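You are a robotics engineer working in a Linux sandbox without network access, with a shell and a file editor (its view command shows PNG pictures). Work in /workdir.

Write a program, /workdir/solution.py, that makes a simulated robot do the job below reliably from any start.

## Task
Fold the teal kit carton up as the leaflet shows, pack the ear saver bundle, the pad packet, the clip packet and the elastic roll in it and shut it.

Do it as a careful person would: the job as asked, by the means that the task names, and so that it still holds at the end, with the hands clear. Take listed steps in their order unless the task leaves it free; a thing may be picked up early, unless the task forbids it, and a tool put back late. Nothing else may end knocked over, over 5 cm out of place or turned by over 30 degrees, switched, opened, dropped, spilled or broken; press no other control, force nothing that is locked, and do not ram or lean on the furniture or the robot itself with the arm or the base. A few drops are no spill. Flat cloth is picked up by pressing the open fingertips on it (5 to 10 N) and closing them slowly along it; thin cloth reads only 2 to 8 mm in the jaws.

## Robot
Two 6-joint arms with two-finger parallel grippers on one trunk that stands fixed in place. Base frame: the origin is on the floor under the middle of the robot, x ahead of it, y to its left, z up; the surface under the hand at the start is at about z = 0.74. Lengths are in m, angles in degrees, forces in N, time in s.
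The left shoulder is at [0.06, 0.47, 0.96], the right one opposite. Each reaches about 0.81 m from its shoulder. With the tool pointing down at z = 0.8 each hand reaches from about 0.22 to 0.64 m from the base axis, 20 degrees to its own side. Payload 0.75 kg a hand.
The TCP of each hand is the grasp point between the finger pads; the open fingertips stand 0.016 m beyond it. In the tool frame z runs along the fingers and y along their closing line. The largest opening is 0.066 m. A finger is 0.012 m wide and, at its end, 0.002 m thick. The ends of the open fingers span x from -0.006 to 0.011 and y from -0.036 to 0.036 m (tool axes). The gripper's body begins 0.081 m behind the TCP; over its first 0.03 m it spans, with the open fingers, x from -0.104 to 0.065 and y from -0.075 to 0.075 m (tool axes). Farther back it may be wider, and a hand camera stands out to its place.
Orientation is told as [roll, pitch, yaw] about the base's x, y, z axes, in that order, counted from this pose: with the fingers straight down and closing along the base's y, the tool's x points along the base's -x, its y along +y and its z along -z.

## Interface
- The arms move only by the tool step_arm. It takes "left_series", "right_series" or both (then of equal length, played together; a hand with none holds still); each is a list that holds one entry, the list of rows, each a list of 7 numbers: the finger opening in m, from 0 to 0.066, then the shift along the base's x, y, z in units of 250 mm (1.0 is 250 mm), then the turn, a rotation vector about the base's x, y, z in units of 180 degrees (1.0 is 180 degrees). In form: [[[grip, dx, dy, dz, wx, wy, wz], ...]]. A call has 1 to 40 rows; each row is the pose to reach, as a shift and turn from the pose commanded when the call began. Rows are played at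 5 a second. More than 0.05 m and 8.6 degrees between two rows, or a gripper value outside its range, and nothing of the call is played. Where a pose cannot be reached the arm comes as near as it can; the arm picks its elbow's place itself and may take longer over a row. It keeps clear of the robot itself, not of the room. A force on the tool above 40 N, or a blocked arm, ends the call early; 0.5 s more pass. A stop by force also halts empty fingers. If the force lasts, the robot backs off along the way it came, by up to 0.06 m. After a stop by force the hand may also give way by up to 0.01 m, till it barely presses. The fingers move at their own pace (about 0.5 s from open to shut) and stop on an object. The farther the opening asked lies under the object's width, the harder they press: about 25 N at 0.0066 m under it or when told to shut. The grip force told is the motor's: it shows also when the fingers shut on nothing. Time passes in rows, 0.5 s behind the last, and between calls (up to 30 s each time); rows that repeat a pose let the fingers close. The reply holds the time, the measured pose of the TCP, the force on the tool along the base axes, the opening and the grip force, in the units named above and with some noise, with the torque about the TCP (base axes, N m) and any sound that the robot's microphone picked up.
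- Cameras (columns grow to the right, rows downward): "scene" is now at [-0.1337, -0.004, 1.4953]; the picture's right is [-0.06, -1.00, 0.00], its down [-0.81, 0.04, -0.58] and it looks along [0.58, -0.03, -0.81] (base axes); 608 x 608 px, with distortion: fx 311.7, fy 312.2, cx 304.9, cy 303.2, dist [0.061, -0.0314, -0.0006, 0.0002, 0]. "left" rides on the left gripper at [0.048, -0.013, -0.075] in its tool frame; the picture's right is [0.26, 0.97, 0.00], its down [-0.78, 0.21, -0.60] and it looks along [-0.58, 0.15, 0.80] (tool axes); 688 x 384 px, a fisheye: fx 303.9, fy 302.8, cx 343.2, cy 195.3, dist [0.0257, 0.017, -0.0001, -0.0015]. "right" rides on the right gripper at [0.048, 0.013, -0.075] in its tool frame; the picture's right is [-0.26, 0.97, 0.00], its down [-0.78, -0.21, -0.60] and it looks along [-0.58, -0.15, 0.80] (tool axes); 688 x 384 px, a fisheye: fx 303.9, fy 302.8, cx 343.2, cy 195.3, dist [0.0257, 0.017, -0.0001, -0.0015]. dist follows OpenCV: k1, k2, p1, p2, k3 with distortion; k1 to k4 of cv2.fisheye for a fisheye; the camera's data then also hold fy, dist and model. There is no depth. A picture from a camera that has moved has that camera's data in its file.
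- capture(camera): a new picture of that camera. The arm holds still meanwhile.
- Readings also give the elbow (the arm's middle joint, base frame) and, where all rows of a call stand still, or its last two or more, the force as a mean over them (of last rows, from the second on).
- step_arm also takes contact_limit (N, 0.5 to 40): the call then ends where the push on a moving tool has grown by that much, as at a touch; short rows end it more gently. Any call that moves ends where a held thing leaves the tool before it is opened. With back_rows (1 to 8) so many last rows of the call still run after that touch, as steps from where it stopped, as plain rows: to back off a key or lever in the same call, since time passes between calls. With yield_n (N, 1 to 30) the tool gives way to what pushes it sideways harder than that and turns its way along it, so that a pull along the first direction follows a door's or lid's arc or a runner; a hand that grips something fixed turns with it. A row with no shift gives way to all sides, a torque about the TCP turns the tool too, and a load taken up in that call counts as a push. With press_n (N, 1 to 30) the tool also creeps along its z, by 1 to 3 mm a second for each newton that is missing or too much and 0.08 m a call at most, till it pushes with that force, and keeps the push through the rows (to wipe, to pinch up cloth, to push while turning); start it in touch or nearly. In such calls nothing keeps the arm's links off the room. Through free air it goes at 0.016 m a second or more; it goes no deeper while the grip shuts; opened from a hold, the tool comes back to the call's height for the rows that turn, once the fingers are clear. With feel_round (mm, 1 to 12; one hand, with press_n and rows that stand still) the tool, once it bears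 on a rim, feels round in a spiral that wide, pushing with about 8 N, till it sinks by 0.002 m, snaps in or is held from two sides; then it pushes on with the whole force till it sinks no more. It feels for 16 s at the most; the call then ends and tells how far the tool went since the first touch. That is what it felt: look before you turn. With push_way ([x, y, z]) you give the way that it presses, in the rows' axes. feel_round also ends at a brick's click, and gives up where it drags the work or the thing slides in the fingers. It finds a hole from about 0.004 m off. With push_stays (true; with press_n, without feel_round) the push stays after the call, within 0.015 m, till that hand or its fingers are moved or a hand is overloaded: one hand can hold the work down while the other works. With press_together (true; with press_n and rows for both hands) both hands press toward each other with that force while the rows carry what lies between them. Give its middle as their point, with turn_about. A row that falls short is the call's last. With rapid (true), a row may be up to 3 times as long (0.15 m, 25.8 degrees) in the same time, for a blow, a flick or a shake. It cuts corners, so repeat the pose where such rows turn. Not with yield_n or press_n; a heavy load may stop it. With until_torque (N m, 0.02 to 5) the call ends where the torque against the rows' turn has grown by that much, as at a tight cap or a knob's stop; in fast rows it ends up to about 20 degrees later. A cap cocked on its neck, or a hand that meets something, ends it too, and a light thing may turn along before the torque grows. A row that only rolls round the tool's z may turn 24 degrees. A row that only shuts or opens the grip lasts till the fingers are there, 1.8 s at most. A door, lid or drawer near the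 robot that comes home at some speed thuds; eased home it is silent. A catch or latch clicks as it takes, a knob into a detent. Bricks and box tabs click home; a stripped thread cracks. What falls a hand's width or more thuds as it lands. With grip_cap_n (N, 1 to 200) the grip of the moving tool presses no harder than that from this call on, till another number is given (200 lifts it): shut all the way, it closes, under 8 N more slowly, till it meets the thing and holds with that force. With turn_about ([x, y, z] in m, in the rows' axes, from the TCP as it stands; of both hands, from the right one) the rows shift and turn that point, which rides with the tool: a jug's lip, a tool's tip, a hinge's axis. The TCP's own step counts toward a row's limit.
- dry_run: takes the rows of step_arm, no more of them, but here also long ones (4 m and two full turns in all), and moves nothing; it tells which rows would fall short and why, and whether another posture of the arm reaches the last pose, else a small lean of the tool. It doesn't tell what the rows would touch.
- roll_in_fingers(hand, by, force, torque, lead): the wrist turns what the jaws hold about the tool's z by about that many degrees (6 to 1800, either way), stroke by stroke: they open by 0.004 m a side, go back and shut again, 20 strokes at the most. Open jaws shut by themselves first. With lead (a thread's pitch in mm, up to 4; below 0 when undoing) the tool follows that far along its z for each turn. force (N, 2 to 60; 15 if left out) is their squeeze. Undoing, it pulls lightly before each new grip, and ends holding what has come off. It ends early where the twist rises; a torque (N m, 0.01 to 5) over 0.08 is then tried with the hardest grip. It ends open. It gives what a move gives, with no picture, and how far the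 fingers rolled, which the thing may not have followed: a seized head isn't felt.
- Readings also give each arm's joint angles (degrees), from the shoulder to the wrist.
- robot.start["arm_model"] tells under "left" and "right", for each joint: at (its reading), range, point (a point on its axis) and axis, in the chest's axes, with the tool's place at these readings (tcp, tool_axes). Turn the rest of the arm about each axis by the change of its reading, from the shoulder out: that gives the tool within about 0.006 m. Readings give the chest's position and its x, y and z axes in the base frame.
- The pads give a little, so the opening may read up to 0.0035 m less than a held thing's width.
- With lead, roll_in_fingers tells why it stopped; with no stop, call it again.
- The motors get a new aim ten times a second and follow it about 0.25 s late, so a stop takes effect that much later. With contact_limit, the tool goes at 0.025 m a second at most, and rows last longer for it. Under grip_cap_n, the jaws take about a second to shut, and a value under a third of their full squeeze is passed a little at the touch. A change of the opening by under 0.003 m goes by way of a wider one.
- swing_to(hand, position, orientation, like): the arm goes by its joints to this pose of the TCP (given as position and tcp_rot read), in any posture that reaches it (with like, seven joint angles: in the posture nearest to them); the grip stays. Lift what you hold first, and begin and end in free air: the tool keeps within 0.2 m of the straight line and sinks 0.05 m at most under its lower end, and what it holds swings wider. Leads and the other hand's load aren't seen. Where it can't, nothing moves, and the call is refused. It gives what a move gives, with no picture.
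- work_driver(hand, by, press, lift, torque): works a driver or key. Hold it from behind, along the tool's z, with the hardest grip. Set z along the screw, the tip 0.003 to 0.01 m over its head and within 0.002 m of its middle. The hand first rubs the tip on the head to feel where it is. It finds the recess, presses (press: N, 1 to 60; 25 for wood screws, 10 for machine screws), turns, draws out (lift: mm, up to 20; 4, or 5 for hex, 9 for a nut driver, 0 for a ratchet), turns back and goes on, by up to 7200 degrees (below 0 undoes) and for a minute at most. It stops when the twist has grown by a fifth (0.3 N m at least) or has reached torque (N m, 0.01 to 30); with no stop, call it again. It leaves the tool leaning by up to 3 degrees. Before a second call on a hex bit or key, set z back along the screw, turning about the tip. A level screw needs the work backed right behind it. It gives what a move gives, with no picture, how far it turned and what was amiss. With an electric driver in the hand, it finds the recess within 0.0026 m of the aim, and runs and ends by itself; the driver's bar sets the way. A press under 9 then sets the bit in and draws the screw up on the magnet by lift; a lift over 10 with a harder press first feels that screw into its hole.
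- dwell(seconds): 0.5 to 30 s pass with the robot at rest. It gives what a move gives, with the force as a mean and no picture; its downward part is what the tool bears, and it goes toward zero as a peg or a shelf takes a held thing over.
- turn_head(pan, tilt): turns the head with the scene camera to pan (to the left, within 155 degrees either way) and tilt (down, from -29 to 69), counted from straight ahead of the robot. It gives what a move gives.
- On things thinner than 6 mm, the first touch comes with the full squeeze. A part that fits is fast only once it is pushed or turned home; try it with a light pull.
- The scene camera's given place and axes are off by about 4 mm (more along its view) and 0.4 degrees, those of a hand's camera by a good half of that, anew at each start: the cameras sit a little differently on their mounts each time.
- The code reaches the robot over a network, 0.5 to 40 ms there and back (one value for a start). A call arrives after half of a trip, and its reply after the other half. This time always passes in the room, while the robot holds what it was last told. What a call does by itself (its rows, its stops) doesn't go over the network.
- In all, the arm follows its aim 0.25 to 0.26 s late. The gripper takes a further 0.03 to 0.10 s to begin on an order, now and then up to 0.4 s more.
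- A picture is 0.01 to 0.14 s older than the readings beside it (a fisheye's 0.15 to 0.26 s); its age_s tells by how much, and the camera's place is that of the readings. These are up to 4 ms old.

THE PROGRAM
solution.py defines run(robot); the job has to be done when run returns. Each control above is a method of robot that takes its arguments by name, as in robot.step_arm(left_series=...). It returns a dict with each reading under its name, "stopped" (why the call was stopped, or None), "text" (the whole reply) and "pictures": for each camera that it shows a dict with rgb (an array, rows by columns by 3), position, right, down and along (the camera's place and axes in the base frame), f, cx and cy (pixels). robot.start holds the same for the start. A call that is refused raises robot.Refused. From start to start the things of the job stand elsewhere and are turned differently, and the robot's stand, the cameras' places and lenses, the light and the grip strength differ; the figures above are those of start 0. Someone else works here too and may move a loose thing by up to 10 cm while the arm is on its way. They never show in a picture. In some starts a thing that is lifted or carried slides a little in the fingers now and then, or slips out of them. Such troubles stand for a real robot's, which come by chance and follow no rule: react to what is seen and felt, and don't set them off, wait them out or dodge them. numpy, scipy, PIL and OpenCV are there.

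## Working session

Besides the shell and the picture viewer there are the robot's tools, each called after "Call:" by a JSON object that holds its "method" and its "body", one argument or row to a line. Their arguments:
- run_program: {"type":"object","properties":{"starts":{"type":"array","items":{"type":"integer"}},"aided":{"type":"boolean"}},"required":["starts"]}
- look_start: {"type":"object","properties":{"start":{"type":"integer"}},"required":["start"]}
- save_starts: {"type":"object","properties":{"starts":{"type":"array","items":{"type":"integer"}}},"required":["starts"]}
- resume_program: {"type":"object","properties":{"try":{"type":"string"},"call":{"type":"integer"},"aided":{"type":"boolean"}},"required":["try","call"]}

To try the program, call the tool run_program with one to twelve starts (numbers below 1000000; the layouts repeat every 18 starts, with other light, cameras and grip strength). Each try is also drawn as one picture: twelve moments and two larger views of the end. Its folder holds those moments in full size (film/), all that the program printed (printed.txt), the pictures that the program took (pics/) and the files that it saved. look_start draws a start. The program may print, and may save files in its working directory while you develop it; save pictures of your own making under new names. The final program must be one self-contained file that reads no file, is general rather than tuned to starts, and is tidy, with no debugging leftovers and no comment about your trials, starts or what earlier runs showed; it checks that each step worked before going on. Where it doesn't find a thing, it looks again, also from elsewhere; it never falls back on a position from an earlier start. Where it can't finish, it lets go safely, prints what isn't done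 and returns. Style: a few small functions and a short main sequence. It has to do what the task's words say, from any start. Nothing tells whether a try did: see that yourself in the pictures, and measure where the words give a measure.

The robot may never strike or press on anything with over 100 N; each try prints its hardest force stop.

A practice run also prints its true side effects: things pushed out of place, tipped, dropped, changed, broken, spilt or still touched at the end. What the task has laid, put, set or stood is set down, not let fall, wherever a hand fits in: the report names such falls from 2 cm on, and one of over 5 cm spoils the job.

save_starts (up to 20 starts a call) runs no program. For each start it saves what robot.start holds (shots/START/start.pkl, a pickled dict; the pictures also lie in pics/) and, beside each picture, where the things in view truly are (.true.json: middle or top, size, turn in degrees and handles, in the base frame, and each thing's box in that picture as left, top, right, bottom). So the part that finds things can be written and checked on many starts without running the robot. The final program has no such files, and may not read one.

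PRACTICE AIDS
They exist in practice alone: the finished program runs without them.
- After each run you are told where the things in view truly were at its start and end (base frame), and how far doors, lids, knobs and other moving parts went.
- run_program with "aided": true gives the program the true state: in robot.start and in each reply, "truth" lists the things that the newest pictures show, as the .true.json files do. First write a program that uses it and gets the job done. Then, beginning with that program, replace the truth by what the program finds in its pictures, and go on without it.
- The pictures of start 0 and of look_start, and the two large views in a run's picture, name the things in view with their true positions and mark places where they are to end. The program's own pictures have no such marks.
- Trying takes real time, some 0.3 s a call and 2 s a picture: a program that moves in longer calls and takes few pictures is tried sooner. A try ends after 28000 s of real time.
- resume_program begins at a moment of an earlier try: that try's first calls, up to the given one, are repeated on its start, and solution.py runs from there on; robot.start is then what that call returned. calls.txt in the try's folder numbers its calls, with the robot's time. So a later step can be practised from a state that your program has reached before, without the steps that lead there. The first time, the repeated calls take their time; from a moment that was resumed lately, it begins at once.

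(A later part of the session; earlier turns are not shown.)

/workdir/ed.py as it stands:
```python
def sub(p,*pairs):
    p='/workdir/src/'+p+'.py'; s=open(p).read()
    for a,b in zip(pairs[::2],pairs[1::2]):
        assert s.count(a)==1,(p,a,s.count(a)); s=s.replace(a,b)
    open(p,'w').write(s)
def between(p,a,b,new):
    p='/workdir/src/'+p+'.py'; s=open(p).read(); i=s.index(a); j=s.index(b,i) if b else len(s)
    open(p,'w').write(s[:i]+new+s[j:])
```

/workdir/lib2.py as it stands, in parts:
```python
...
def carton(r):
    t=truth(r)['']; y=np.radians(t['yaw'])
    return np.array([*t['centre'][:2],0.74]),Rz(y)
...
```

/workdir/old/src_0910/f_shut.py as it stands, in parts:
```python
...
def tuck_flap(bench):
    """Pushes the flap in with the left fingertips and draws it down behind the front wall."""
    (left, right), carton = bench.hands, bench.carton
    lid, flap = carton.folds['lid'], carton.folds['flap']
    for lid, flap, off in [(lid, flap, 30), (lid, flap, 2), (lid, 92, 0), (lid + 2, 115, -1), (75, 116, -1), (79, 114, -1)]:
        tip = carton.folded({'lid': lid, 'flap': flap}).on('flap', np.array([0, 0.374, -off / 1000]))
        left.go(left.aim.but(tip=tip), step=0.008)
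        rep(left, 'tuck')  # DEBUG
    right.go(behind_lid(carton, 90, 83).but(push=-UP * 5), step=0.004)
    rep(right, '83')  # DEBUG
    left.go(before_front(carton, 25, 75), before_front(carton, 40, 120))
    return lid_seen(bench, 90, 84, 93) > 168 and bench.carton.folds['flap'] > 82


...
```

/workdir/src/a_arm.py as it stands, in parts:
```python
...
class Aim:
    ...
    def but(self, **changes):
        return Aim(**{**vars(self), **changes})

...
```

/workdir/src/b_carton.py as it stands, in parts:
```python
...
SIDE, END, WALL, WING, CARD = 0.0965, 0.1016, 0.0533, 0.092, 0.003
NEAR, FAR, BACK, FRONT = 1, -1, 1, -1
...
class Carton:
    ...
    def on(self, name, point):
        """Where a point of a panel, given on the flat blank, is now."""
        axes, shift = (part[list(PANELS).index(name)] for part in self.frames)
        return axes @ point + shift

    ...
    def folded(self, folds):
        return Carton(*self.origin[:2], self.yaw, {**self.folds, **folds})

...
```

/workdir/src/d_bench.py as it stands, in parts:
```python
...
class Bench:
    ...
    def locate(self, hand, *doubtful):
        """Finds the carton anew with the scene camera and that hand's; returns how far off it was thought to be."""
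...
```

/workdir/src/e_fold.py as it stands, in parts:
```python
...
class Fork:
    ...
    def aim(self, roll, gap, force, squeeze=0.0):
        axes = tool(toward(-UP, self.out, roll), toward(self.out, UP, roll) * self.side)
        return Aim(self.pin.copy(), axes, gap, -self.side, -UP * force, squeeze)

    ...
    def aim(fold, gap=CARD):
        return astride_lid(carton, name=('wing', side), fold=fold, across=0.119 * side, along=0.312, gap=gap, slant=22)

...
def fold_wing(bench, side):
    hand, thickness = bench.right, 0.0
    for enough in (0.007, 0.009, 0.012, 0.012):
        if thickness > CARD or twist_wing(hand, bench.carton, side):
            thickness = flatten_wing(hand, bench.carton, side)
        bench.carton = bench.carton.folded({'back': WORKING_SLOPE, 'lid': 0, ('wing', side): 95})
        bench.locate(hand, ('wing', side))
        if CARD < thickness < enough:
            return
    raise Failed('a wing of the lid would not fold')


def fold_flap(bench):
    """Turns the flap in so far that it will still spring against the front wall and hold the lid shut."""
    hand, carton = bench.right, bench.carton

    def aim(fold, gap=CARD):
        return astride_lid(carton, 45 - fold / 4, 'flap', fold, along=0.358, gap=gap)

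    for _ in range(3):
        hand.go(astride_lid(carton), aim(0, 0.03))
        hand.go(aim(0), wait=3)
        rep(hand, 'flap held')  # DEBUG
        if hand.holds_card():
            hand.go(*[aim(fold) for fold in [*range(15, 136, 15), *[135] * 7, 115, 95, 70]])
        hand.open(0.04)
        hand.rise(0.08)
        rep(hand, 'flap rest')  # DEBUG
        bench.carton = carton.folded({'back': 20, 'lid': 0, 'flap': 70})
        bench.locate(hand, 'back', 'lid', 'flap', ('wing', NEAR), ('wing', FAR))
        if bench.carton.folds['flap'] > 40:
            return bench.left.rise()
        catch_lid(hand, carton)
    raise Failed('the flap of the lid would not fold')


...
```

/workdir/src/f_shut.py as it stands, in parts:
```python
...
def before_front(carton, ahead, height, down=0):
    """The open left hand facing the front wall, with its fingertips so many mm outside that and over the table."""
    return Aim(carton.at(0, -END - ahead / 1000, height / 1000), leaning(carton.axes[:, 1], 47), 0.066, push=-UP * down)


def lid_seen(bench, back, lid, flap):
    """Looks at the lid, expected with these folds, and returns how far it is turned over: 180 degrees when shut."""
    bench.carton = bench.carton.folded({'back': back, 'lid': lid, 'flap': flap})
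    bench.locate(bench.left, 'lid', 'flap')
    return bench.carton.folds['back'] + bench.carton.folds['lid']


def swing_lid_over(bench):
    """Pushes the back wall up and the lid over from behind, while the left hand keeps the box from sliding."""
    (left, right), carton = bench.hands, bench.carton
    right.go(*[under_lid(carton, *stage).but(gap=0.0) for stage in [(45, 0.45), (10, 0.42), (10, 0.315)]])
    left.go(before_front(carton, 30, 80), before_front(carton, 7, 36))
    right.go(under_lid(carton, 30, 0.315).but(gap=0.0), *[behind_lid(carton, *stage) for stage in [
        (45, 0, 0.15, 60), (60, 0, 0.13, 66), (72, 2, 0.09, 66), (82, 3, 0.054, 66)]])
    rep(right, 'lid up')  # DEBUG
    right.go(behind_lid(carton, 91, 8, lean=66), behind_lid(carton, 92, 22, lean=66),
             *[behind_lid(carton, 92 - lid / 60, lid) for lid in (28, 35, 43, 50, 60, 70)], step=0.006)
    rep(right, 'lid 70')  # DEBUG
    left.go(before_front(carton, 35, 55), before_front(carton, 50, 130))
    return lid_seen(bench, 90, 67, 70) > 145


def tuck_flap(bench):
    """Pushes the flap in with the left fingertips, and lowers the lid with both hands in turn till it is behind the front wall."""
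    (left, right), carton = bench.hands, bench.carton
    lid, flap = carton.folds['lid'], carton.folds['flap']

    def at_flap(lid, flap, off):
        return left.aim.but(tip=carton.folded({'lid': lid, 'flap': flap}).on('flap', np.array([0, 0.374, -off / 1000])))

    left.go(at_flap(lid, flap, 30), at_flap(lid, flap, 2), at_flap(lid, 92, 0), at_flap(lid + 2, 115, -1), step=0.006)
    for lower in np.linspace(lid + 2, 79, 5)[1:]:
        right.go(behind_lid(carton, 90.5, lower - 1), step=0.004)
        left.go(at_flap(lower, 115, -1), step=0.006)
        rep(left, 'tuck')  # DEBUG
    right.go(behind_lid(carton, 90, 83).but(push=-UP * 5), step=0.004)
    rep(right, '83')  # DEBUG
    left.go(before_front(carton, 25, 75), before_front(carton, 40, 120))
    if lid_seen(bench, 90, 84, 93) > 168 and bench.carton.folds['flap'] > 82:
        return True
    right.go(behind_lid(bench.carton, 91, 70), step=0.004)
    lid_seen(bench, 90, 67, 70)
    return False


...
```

```bash
cd /workdir && cat > t2.py <<'EOF'
from ed import *
sub('e_fold',"""'flap', ('wing', NEAR), ('wing', FAR))""","""'flap')""","""('wing', side): 95})
        bench.locate(hand, ('wing', side))
        if CARD < thickness < enough:
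            return
""","""('wing', side): 98})
        if CARD < thickness < enough:
            return bench.locate(hand)
        bench.locate(hand, ('wing', side))
""")
sub('f_shut',"""        return left.aim.but(tip=carton.folded({'lid': lid, 'flap': flap}).on('flap', np.array([0, 0.374, -off / 1000])))
""","""        tip = carton.folded({'lid': lid, 'flap': flap}).on('flap', np.array([0, 0.374, -off / 1000]))
        return before_front(carton, 0, 0).but(tip=tip)
""","""    lid, flap = carton.folds['lid'], carton.folds['flap']
""","""    lid, flap = np.clip((carton.folds['lid'], carton.folds['flap']), (60, 55), (69, 80))
""","""np.linspace(lid + 2, 79, 5)""","""np.linspace(lid + 2, 78, 5)""","""90.5, lower - 1)""","""90.5, lower + 69 - lid)""",
"return lid_seen(bench, 90, 67, 70) > 145","return lid_seen(bench, 90, 66, 70) > 145","    lid_seen(bench, 90, 67, 70)","    lid_seen(bench, 90, 66, 70)")
EOF
python3 t2.py; cat runs/107*/out.txt runs/108*/out.txt runs/111*/out.txt | grep mismatch | sort | uniq -c | awk '{printf "%s:%s ",$3,$1}'; echo; grep -c "mismatch" runs/10[78]*/out.txt runs/111*/out.txt | grep -v ":0" | tr '\n' ' '; cat src/b_carton.py | sed -n 1,60p
```

```text
0.024:1 0.027:1 0.032:1 0.076:1 0.091:1 0.096:1 
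runs/108_start115/out.txt:2 runs/111_start109/out.txt:4 

# ---------------------------------------------------------------- the carton

SIDE, END, WALL, WING, CARD = 0.0965, 0.1016, 0.0533, 0.092, 0.003
NEAR, FAR, BACK, FRONT = 1, -1, 1, -1


def mirrored(*half):
    return [*half, *[(-x, y) for x, y in half[::-1]]]


def blank():
    """Each panel's parent, a point of its crease, its way out from there and its outline, in mm on the flat blank."""
    yield 'base', None, (0, 0), X, mirrored((96.5, -101.6), (96.5, 101.7))
    for s in (NEAR, FAR):
        yield ('side', s), 'base', (96.5 * s, 0), X * s, np.multiply(
            [(96.5, -98.3), (149.8, -98.3), (149.8, 98.3), (96.5, 98.3)], (s, 1))
        for e in (BACK, FRONT):
            yield ('ear', s, e), ('side', s), (0, 98.3 * e), Y * e, np.multiply(
                [(100.6, 98.3), (148, 98.3), (148, 138), (138, 157.6), (100.6, 157.6)], (s, e))
    yield 'front', 'base', (0, -101.6), -Y, mirrored((96.7, -101.6), (96.7, -154.5))
    yield 'top', 'front', (0, -154.5), -Y, mirrored((94.2, -154.5), (94, -161.3))
    yield 'inner', 'top', (0, -161.3), -Y, mirrored((94, -161.3), (91, -213), (71, -213), (69, -216), (38, -216), (36, -213))
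    yield 'back', 'base', (0, 101.7), Y, mirrored((96.6, 101.7), (96.6, 154.8))
    yield 'lid', 'back', (0, 154.8), Y, mirrored((92, 154.8), (92, 347.8))
    for s in (NEAR, FAR):
        yield ('wing', s), 'lid', (92 * s, 0), X * s, np.multiply(
            [(92, 160.3), (103.7, 164.2), (116, 175), (126.5, 190), (136.8, 210.5), (136.8, 322.5), (92, 340)], (s, 1))
    yield 'flap', 'lid', (0, 347.8), Y, mirrored((87, 347.8), (75, 391.3))


Panel = namedtuple('Panel', 'parent crease out outline')
PANELS = {name: Panel(parent, np.r_[crease, 0] / 1000, out, np.pad(outline, [(0, 0), (0, 1)]) / 1000)
          for name, parent, crease, out, outline in blank()}


def carries(name, other):
    return other is not None and (other == name or carries(name, PANELS[other].parent))


class Rim:
    """Points along the edges of all panels of the flat blank."""

    def __init__(self):
        self.chart = np.full((1300, 640), -1, np.int16)
        points, outward, panels = [], [], []
        for k, panel in enumerate(PANELS.values()):
            cv2.fillPoly(self.chart, [self.cells(panel.outline)], k)
            sense = np.sign(cv2.contourArea(self.cells(panel.outline), True))
            for a, b in zip(panel.outline, np.roll(panel.outline, -1, 0)):
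                count = 1 + int(np.linalg.norm(b - a) / 0.003)
                points += list(np.linspace(a, b, 2 * count + 1)[1::2])
                outward += [np.cross(unit(b - a), UP) * sense] * count
                panels += [k] * count
        self.points, self.outward, self.panel = np.array(points), np.array(outward), np.array(panels)
        self.neighbour = self.panel_at(self.points + self.outward * 0.001)
        self.moved_by = np.array([[carries(name, other) for name in PANELS] for other in PANELS])[self.panel]

    @staticmethod
```

```bash
cd /workdir && ls && wc -l src/*.py && cat mk.py && cat src/g_main.py
```

```text
H.pkl
cal7.pkl
cam.py
cl.py
cv.py
dry.py
ed.py
ex.py
ex_front.py
fork0.py
geo0.py
head.py
lay.py
lg.py
lib0.py
lib1.py
lib2.py
lj.py
looks.pkl
m1.py
m2.py
m3.py
mk.py
mk.sh
mkb.py
mkset.py
mont.py
mv.py
old
op.py
ov
pics
pt.py
pv.py
q.py
rl.py
runs
sc.py
shots
sm.py
solution.py
src
start0
t.py
t1.py
t2.py
tp.py
vis0.py
vt.py
  276 src/a_arm.py
  131 src/b_carton.py
   40 src/b_kit.py
  278 src/c_see.py
  118 src/d_bench.py
  522 src/e_fold.py
  189 src/f_pack.py
   78 src/f_shut.py
   28 src/g_main.py
   62 src/x_debug.py
 1722 total
"""mk.py final | mk.py stop | mk.py run:mark:stop[:function] ... [extra.py]"""
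import sys,glob,pickle,base64,zlib
src=''.join(open(f).read().rstrip('\n')+'\n' for f in sorted(glob.glob('src/[a-g]_*.py')))
if sys.argv[1]=='final':
    src=''.join(l for l in src.splitlines(True) if '# DEBUG' not in l)
else:
    src+=open('src/x_debug.py').read()
    for a in sys.argv[1:]:
        if a.isdigit(): src+='STOP=%s\n'%a
        elif a.endswith('.py'): src+=open(a).read()
        else:
            run,key,stop,*f=a.split(':'); d=glob.glob('runs/'+run.replace('_','*')+'*')[0]
            call,s=pickle.load(open(d+'/states.pkl','rb'))[int(key) if key.isdigit() else key]
            t=[float(l.split()[6]) for l in open(d+'/out.txt') if l.startswith('== mark %s '%key)][0]
            src+='RESUMES[%r]=%r\n'%(t,(int(key) if key.isdigit() else 99,call,int(stop),base64.b64encode(zlib.compress(pickle.dumps(s))).decode(),f))
            print('resume',d[5:],call)
compile(src,'s','exec'); open('solution.py','w').write(src)


# ---------------------------------------------------------------- the job

STEPS = [('find the blank', get_bearings), ('find the parts', survey_table), ('make room', make_room),
         ('fold the sides', fold_sides), ('fold the ears', fold_ears), ('roll the front wall', roll_front_wall),
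         ('lock its tabs', lock_tabs), ('raise the back wall', raise_back_wall), ('fold the wings and the flap', fold_lid),
         ('pack the parts', pack), ('shut the lid', shut_lid)]


def let_go(bench):
    for hand in bench.hands:
        with suppress(Failed, bench.robot.Refused):
            hand.take_stock()
            hand.open(min(0.066, hand.width + 0.02))
            hand.go(hand.aim.moved(-hand.aim.axes[:, 2] * 0.1))


def run(robot):
    bench = Bench(robot)
    for done, (_, step) in enumerate(STEPS):
        try:
            step(bench)
        except (Failed, robot.Refused) as trouble:
            let_go(bench)
            print(f'Stopped: {trouble}. Not done: {", ".join(name for name, _ in STEPS[done:])}.')
            return
    print('The carton is folded, packed and shut.')
```

```bash
cd /workdir && cat src/a_arm.py src/b_carton.py src/b_kit.py
```

```text
"""Folds the teal kit carton as its leaflet shows, packs the four parts of the kit in it and shuts it."""
import re
from collections import namedtuple
from contextlib import suppress
from functools import cached_property, partial
from itertools import islice, product

import cv2
import numpy as np
from scipy import ndimage
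from scipy.optimize import least_squares
from scipy.spatial import cKDTree
from scipy.spatial.transform import Rotation

X, Y, UP = np.eye(3)
TABLE = 0.74


class Failed(Exception):
    """A step could not be done."""


# ---------------------------------------------------------------- geometry

def unit(v):
    return np.asarray(v, float) / np.linalg.norm(v)


def turn(axis, degrees):
    return Rotation.from_rotvec(np.radians(degrees) * np.asarray(axis, float)).as_matrix()


def toward(a, b, degrees):
    """Direction a, turned by so many degrees toward the direction b that is square to it."""
    return a * np.cos(np.radians(degrees)) + b * np.sin(np.radians(degrees))


def tool(along, closing):
    """Tool axes with the fingers pointing along one direction and closing along another."""
    z = unit(along)
    y = unit(closing - z * (closing @ z))
    return np.stack([np.cross(y, z), y, z], 1)


def leaning(heading, lean):
    """Tool axes with the fingers pointing down and, by lean degrees, toward a level heading."""
    return tool(toward(-UP, heading, lean), np.cross(UP, heading))


# ---------------------------------------------------------------- arms

DOWN = np.diag([-1.0, 1.0, -1.0])
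SHOULDER = {'left': np.array([0.06, 0.47, 0.96]), 'right': np.array([0.06, -0.47, 0.96])}
DECK = np.array([0.187, 0, 0.842])
UPPER_ARM, FOREARM, WRIST_TO_TCP, TCP_TO_TIP, ELBOW_BEND = 0.30585, 0.3, 0.1998, 0.016, 11.227
FLANGE = turn(Y, -90) @ DOWN
JOINT_STIFFNESS = np.array([145, 265, 227, 100, 100, 10.4])
EASY_JOINTS = np.array([[-120, -70, 30, -170, 15, -162], [120, 66, 142, 170, 122, 162]])


def links(side, q):
    """For joint angles q: the TCP, the tool axes, and each joint's axis and place."""
    waist = turn(UP, q[0])
    forearm = waist @ turn(Y, q[1] + q[2] - 90)
    rolled = forearm @ turn(X, q[3])
    axes = rolled @ turn(Y, q[4]) @ turn(X, q[5]) @ FLANGE
    elbow = SHOULDER[side] + toward(UP, waist[:, 0], q[1] + ELBOW_BEND) * UPPER_ARM
    wrist = elbow + forearm[:, 0] * FOREARM
    hinges = np.array([UP, waist[:, 1], waist[:, 1], forearm[:, 0], rolled[:, 1], axes[:, 2]])
    return wrist + axes[:, 2] * WRIST_TO_TCP, axes, hinges, np.array([SHOULDER[side]] * 2 + [elbow] + [wrist] * 3)


def forward(side, q):
    return links(side, q)[:2]


def inverse(side, tcp, axes):
    wrist = tcp - axes[:, 2] * WRIST_TO_TCP - SHOULDER[side]
    out = np.hypot(*wrist[:2])
    far = min(np.linalg.norm(wrist), UPPER_ARM + FOREARM - 1e-4)
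    waist = np.degrees(np.arctan2(wrist[1], wrist[0]))
    rise = np.arccos((UPPER_ARM ** 2 + far ** 2 - FOREARM ** 2) / (2 * UPPER_ARM * far))
    inner = np.arccos((UPPER_ARM ** 2 + FOREARM ** 2 - far ** 2) / (2 * UPPER_ARM * FOREARM))
    shoulder = np.degrees(np.arctan2(out, wrist[2]) - rise) - ELBOW_BEND
    elbow = 180 - np.degrees(inner) + ELBOW_BEND
    m = (turn(UP, waist) @ turn(Y, shoulder + elbow - 90)).T @ axes @ FLANGE.T
    hand = np.arctan2(m[1, 0], -m[2, 0]), np.arccos(np.clip(m[0, 0], -1, 1)), np.arctan2(m[0, 1], m[0, 2])
    return np.array([waist, shoulder, elbow, *np.degrees(hand)])


def lag(side, q, motion=0.0, push=np.zeros(3)):
    """Degrees by which the soft joints stay off their command, from weight, friction and a push at the tips."""
    tcp, axes, hinges, places = links(side, q)
    upper, fore = np.sin(np.radians(q[1] + ELBOW_BEND)), np.sin(np.radians(q[1] + q[2]))
    hand = hinges @ np.cross(UP, axes[:, 2])
    sag = np.array([0, 1.03 * upper + 0.78 * fore, 0.38 * fore, 0, 0, 0]) + hand * [0, 0.12, 0.21, 0.19, 0.13, 0]
    friction = np.array([0.16, 0.57 + 0.42 * sag[1], 0.4 + 0.09 * sag[2], 0.14, 0.23, 0.19])
    torque = np.cross(hinges, tcp + axes[:, 2] * TCP_TO_TIP - places) @ push
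    return sag - motion * friction - np.degrees(torque / JOINT_STIFFNESS)


def within_a_row(start, goal):
    """The pose nearest to goal that one row may reach from start."""
    shift, spin = goal[0] - start[0], Rotation.from_matrix(goal[1] @ start[1].T).as_rotvec()
    return (start[0] + shift / max(1, np.linalg.norm(shift) / 0.048),
            Rotation.from_rotvec(spin / max(1, np.linalg.norm(spin) / 0.14)).as_matrix() @ start[1])


class Aim:
    """Where a fingertip is to be: finger -1 or 1, or 0 for the middle between them.

    The jaws are expected to stand at gap and are told to go to gap less squeeze.
    """

    def __init__(self, tip, axes, gap=0.0, finger=0, push=np.zeros(3), squeeze=0.0):
        self.tip, self.axes, self.gap = np.asarray(tip, float), axes, gap
        self.finger, self.push, self.squeeze = finger, push, squeeze

    def but(self, **changes):
        return Aim(**{**vars(self), **changes})

    def moved(self, shift):
        return self.but(tip=self.tip + shift, push=np.zeros(3))

    def point(self, finger, gap):
        return self.tip + self.axes[:, 1] * (finger * gap - self.finger * self.gap) / 2

    def joints(self, side):
        return inverse(side, self.point(0, 0) - self.axes[:, 2] * TCP_TO_TIP, self.axes)

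    def steps_to(self, goal, step, swing):
        start = self.point(goal.finger, goal.gap)
        spin = Rotation.from_matrix(goal.axes @ self.axes.T).as_rotvec()
        count = 1 + int(max(np.linalg.norm(goal.tip - start) / step, np.degrees(np.linalg.norm(spin)) / swing,
                            np.linalg.norm(goal.push - self.push) / 5))
        return [goal.but(tip=start + (goal.tip - start) * f, push=self.push + (goal.push - self.push) * f,
                         axes=Rotation.from_rotvec(spin * f).as_matrix() @ self.axes)
                for f in np.arange(1, count + 1) / count]


class Hand:
    """One arm, moved by the true place of its fingertips."""

    def __init__(self, robot, side):
        self.robot, self.side, self.reply = robot, side, robot.start
        self.offsets = np.zeros(6)
        self.aim = self.here().but(gap=np.clip(self.width, 0, 0.066))
        self.command = self.other = None
        self.clicks = 0

    @property
    def width(self):
        return self.reply[self.side + '_width']

    @property
    def grip(self):
        return self.reply[self.side + '_grip_force']

    def holds_card(self):
        return 0.001 < self.width < 0.005

    def read_joints(self):
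        axes = Rotation.from_euler('xyz', self.reply[self.side + '_tcp_rot'], degrees=True).as_matrix() @ DOWN
        return inverse(self.side, np.array(self.reply[self.side + '_position']), axes)

    def here(self):
        tcp, axes = forward(self.side, self.read_joints() + self.offsets)
        return Aim(tcp + axes[:, 2] * TCP_TO_TIP, axes, self.width)

    def error(self):
        """How far the fingertip stays off its aim."""
        return self.here().point(self.aim.finger, self.aim.gap) - self.aim.tip

    def leeway(self, aim):
        """The degrees that the most strained joint has to spare at an aim."""
        q = aim.joints(self.side)
        return np.minimum(q - EASY_JOINTS[0], EASY_JOINTS[1] - q).min()

    def swing(self, aim):
        """Goes to the aim by the joints, which also makes the arm's commanded pose known."""
        q = aim.joints(self.side)
        tcp, axes = forward(self.side, q - self.offsets - lag(self.side, q))
        angles = Rotation.from_matrix(axes @ DOWN).as_euler('xyz', degrees=True)
        self.reply = self.other.reply = self.robot.swing_to(hand=self.side, position=tcp.tolist(),
                                                            orientation=angles.tolist())
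        self.command = tcp, axes
        self.aim = self.aim.but(tip=aim.point(0, 0), axes=aim.axes, finger=0, push=np.zeros(3))
        return not self.reply['stopped']

    def row(self, pose, gap):
        origin, axes = self.command
        return [float(np.clip(gap, 0, 0.066)), *((pose[0] - origin) / 0.25).tolist(),
                *(Rotation.from_matrix(pose[1] @ axes.T).as_rotvec() / np.pi).tolist()]

    def route(self, start, goal, step, swing):
        """The aims from start to goal, the way round that the wrist can turn."""
        first, last = start.joints(self.side), goal.joints(self.side)
        if abs(last - first)[5] < 120:
            return start.steps_to(goal, step, swing)
        middle = goal.but(tip=(start.tip + goal.tip) / 2, axes=forward(self.side, (first + last) / 2)[1])
        return start.steps_to(middle, step, swing) + middle.steps_to(goal, step, swing)

    def can_reach(self, aim):
        """Whether the joints have leeway at the aim and the robot lets the hand come down on it."""
        above = aim.moved(UP * 0.075)
        if self.leeway(aim) < 0 or abs(above.joints(self.side)[5]) > EASY_JOINTS[1, 5]:
            return False
        rows = [self.row(forward(self.side, stage.joints(self.side) - self.offsets), aim.gap)
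                for stage in self.route(self.aim, above, 1, 180) + [aim]]
        return 'fall short' not in self.robot.dry_run(**{self.side + '_series': [rows]})['text']

    def play(self, aims, **options):
        """Plays one row for each aim and returns how many of them are done with."""
        joints = np.array([aim.joints(self.side) for aim in [self.aim] + aims])
        motion = np.clip(np.diff(joints, axis=0) / 0.03, -1, 1)
        arrived = np.flatnonzero(~motion[1:].any(1)) + 1
        motion[arrived] = motion[arrived - 1]
        rows, pose = [], self.command
        for q, moving, aim in zip(joints[1:], motion, aims):
            pose = within_a_row(pose, forward(self.side, q - self.offsets - lag(self.side, q, moving, aim.push)))
            rows.append(self.row(pose, aim.gap - aim.squeeze))
        self.reply = self.other.reply = self.robot.step_arm(**{self.side + '_series': [rows]}, **options)
        self.clicks += self.reply.get('heard', '').count('click')
        short = next((text for key, text in self.reply.items() if 'out of reach' in key), None)
        if not self.reply['stopped'] and not short:
            self.aim, self.command = aims[-1], pose
            return len(aims)
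        say('STOP', len(rows), (self.reply['stopped'] or short)[:80])  # DEBUG
        row = re.search(r'row (\d+)', self.reply['stopped'] or short)
        last = min(int(row[1]), len(aims)) if row else len(aims)
        self.aim, held = aims[last - 1], self.other.aim
        self.take_stock()
        if held.push.any():
            self.other.go(held)
        return last if short else last - 1

    def take_stock(self):
        """Makes the commanded poses of both arms known again, since a stop of either resets both."""
        for clear in (0, 0, 0.004, 0.01):
            with suppress(self.robot.Refused):
                if self.swing(self.here().moved((X + UP) * clear)) and self.other.swing(self.other.here()):
                    return
        raise Failed('the arms keep stopping')

    def go(self, *goals, step=0.025, swing=7, wait=0, cap=None):
        """Moves through the goals, waits so many rows at the last, and carries on after a jolt has stopped it."""
        aims = []
        for start, goal in zip((self.aim,) + goals, goals):
            aims += self.route(start, goal, step, swing)
        aims += aims[-1:] * (2 + wait)
        stops = 0
        while aims:
            done = self.play(aims[:40], **({'grip_cap_n': cap} if cap else {}))
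            stopped, aims = done < len(aims[:40]), aims[done:]
            if stopped:
                stops += 1
                if stops > 4:
                    raise Failed(f'the {self.side} arm is blocked')
                aims = self.aim.steps_to(aims[0], step, swing) + aims[1:]

    def rise(self, height=0.08):
        self.go(self.aim.moved(UP * 0.002), self.aim.moved(UP * height))

    def shut(self, force=27):
        self.go(self.aim.but(tip=self.aim.point(0, 0), finger=0, gap=0.0), wait=3, cap=force)
        return self.width

    def open(self, gap):
        self.go(self.aim.but(tip=self.aim.point(0, 0), finger=0, gap=gap, squeeze=0.0))

    def press(self, point, axes, force=22):
        """Sets the shut fingers on a point and leaves them pressing down there."""
        aim = Aim(point, axes)
        self.go(aim.moved(UP * 0.08), aim.moved(UP * 0.006))
        self.go(aim.but(push=-UP * force), step=0.003)



# ---------------------------------------------------------------- the carton

SIDE, END, WALL, WING, CARD = 0.0965, 0.1016, 0.0533, 0.092, 0.003
NEAR, FAR, BACK, FRONT = 1, -1, 1, -1


def mirrored(*half):
    return [*half, *[(-x, y) for x, y in half[::-1]]]


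def blank():
    """Each panel's parent, a point of its crease, its way out from there and its outline, in mm on the flat blank."""
    yield 'base', None, (0, 0), X, mirrored((96.5, -101.6), (96.5, 101.7))
    for s in (NEAR, FAR):
        yield ('side', s), 'base', (96.5 * s, 0), X * s, np.multiply(
            [(96.5, -98.3), (149.8, -98.3), (149.8, 98.3), (96.5, 98.3)], (s, 1))
        for e in (BACK, FRONT):
            yield ('ear', s, e), ('side', s), (0, 98.3 * e), Y * e, np.multiply(
                [(100.6, 98.3), (148, 98.3), (148, 138), (138, 157.6), (100.6, 157.6)], (s, e))
    yield 'front', 'base', (0, -101.6), -Y, mirrored((96.7, -101.6), (96.7, -154.5))
    yield 'top', 'front', (0, -154.5), -Y, mirrored((94.2, -154.5), (94, -161.3))
    yield 'inner', 'top', (0, -161.3), -Y, mirrored((94, -161.3), (91, -213), (71, -213), (69, -216), (38, -216), (36, -213))
    yield 'back', 'base', (0, 101.7), Y, mirrored((96.6, 101.7), (96.6, 154.8))
    yield 'lid', 'back', (0, 154.8), Y, mirrored((92, 154.8), (92, 347.8))
    for s in (NEAR, FAR):
        yield ('wing', s), 'lid', (92 * s, 0), X * s, np.multiply(
            [(92, 160.3), (103.7, 164.2), (116, 175), (126.5, 190), (136.8, 210.5), (136.8, 322.5), (92, 340)], (s, 1))
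    yield 'flap', 'lid', (0, 347.8), Y, mirrored((87, 347.8), (75, 391.3))


Panel = namedtuple('Panel', 'parent crease out outline')
PANELS = {name: Panel(parent, np.r_[crease, 0] / 1000, out, np.pad(outline, [(0, 0), (0, 1)]) / 1000)
          for name, parent, crease, out, outline in blank()}


def carries(name, other):
    return other is not None and (other == name or carries(name, PANELS[other].parent))


class Rim:
    """Points along the edges of all panels of the flat blank."""

    def __init__(self):
        self.chart = np.full((1300, 640), -1, np.int16)
        points, outward, panels = [], [], []
        for k, panel in enumerate(PANELS.values()):
            cv2.fillPoly(self.chart, [self.cells(panel.outline)], k)
            sense = np.sign(cv2.contourArea(self.cells(panel.outline), True))
            for a, b in zip(panel.outline, np.roll(panel.outline, -1, 0)):
                count = 1 + int(np.linalg.norm(b - a) / 0.003)
                points += list(np.linspace(a, b, 2 * count + 1)[1::2])
                outward += [np.cross(unit(b - a), UP) * sense] * count
                panels += [k] * count
        self.points, self.outward, self.panel = np.array(points), np.array(outward), np.array(panels)
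        self.neighbour = self.panel_at(self.points + self.outward * 0.001)
        self.moved_by = np.array([[carries(name, other) for name in PANELS] for other in PANELS])[self.panel]

    @staticmethod
    def cells(points):
        return np.clip(points[..., :2] * 2000 + (320.5, 460.5), 0, (639, 1299)).astype(np.int32)

    def panel_at(self, points):
        cells = self.cells(points)
        return self.chart[cells[..., 1], cells[..., 0]]


RIM = Rim()


class Carton:
    """Where the carton lies, with its x toward the near side and its y toward the lid, and how far each panel is folded."""

    def __init__(self, x, y, yaw=180.0, folds=()):
        self.origin, self.yaw, self.axes = np.array([x, y, TABLE]), yaw, turn(UP, yaw)
        self.folds = {**dict.fromkeys(PANELS, 0.0), **dict(folds)}

    def at(self, *point):
        return self.origin + self.axes @ point

    def on(self, name, point):
        """Where a point of a panel, given on the flat blank, is now."""
        axes, shift = (part[list(PANELS).index(name)] for part in self.frames)
        return axes @ point + shift

    def distance(self, other):
        return max(np.linalg.norm(self.at(0, y, 0) - other.at(0, y, 0)) for y in (-0.15, 0.25))

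    def folded(self, folds):
        return Carton(*self.origin[:2], self.yaw, {**self.folds, **folds})

    def changed(self, x, y, yaw, *folds):
        """The carton shifted, turned and folded further by so much."""
        more = dict(zip(list(PANELS)[1:], folds))
        return Carton(*self.origin[:2] + (x, y), self.yaw + yaw, {k: a + more.get(k, 0) for k, a in self.folds.items()})

    @cached_property
    def frames(self):
        """For each panel, the turn and the shift that take its points from the flat blank to where they are."""
        frames = {None: (self.axes, self.origin + UP * CARD / 2)}
        for name, panel in PANELS.items():
            axes, shift = frames[panel.parent]
            folded = axes @ turn(np.cross(panel.out, UP), self.folds[name])
            frames[name] = folded, shift + (axes - folded) @ panel.crease
        return tuple(np.array(part[1:]) for part in zip(*frames.values()))

    def outlines(self):
        return [panel.outline @ axes.T + shift for panel, axes, shift in zip(PANELS.values(), *self.frames)]

    def edges_seen_from(self, eye):
        """Which rim points bound a teal face for that eye, where they are, and which way is out of the face."""
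        axes, shifts = self.frames
        eyes = np.einsum('kji,kj->ki', axes, eye - shifts)
        face = np.sign(eyes[:, 2])
        index = np.flatnonzero((RIM.neighbour < 0) | (face[RIM.neighbour] != face[RIM.panel]))
        k = RIM.panel[index]
        points = np.einsum('nij,nj->ni', axes[k], RIM.points[index] + np.outer(face[k], UP * CARD / 2)) + shifts[k]
        rays = (points - eye) @ axes
        reach = -eyes[:, None, 2] / (rays[..., 2] + 1e-12)
        pierced = RIM.panel_at(eyes[:, None] + rays * reach[..., None]) == np.arange(len(axes))[:, None]
        seen = ~(pierced & (reach > 0) & (reach < 0.995)).any(0)
        return index[seen], points[seen], np.einsum('nij,nj->ni', axes[k], RIM.outward[index])[seen]

    def rates(self, index, points, slopes):
        """How a measure with these slopes at these rim points grows with each argument of changed."""
        axes, shifts = self.frames
        hinges = np.einsum('kij,kj->ki', axes, [np.cross(p.out, UP) if p.parent else UP for p in PANELS.values()])
        creases = np.einsum('kij,kj->ki', axes, [p.crease for p in PANELS.values()]) + shifts
        turning = np.cross(points, slopes) @ hinges.T - slopes @ np.cross(hinges, creases).T
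        return np.c_[slopes[:, :2], np.radians(turning) * RIM.moved_by[index]]


# ---------------------------------------------------------------- the kit

def rectangle(length, width):
    return np.array([(1, 1, 0), (-1, 1, 0), (-1, -1, 0), (1, -1, 0)]) * (length / 2, width / 2, 0)


class Part(namedtuple('Part', 'name colour length width x y yaw', defaults=(0.42, 0.1, 0.0))):
    HEIGHT = 0.021

    @property
    def middle(self):
        return np.array([self.x, self.y, TABLE])

    @property
    def round(self):
        return self.length == self.width

    def changed(self, x, y, yaw):
        return self._replace(x=self.x + x, y=self.y + y, yaw=self.yaw + yaw)

    def symmetries(self):
        """The same part, told with each yaw along which the hand can take it."""
        across = self._replace(length=self.width, width=self.length, yaw=self.yaw + 90)
        return [part.changed(0, 0, yaw) for part in (self, across) if part.width < 0.06
                for yaw in range(0, 360, 20 if self.round else 180)]

    def outlines(self):
        foot = rectangle(self.length, self.width)
        if self.round:
            foot = np.array([toward(X, Y, angle) for angle in range(0, 360, 20)]) * self.width / 2
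        foot = foot @ turn(UP, self.yaw).T + self.middle
        return [np.r_[foot, foot + UP * self.HEIGHT]]


KIT = [Part('ear saver bundle', 'purple', 0.12, 0.024), Part('pad packet', 'yellow', 0.08, 0.048),
       Part('clip packet', 'green', 0.056, 0.04), Part('elastic roll', 'black', 0.05, 0.05)]
SLOTS = {'ear saver bundle': (0, -0.05, 0), 'pad packet': (-0.04, 0.018, 90),
         'clip packet': (0.042, 0.054, 90), 'elastic roll': (0.04, -0.006, 90)}
```

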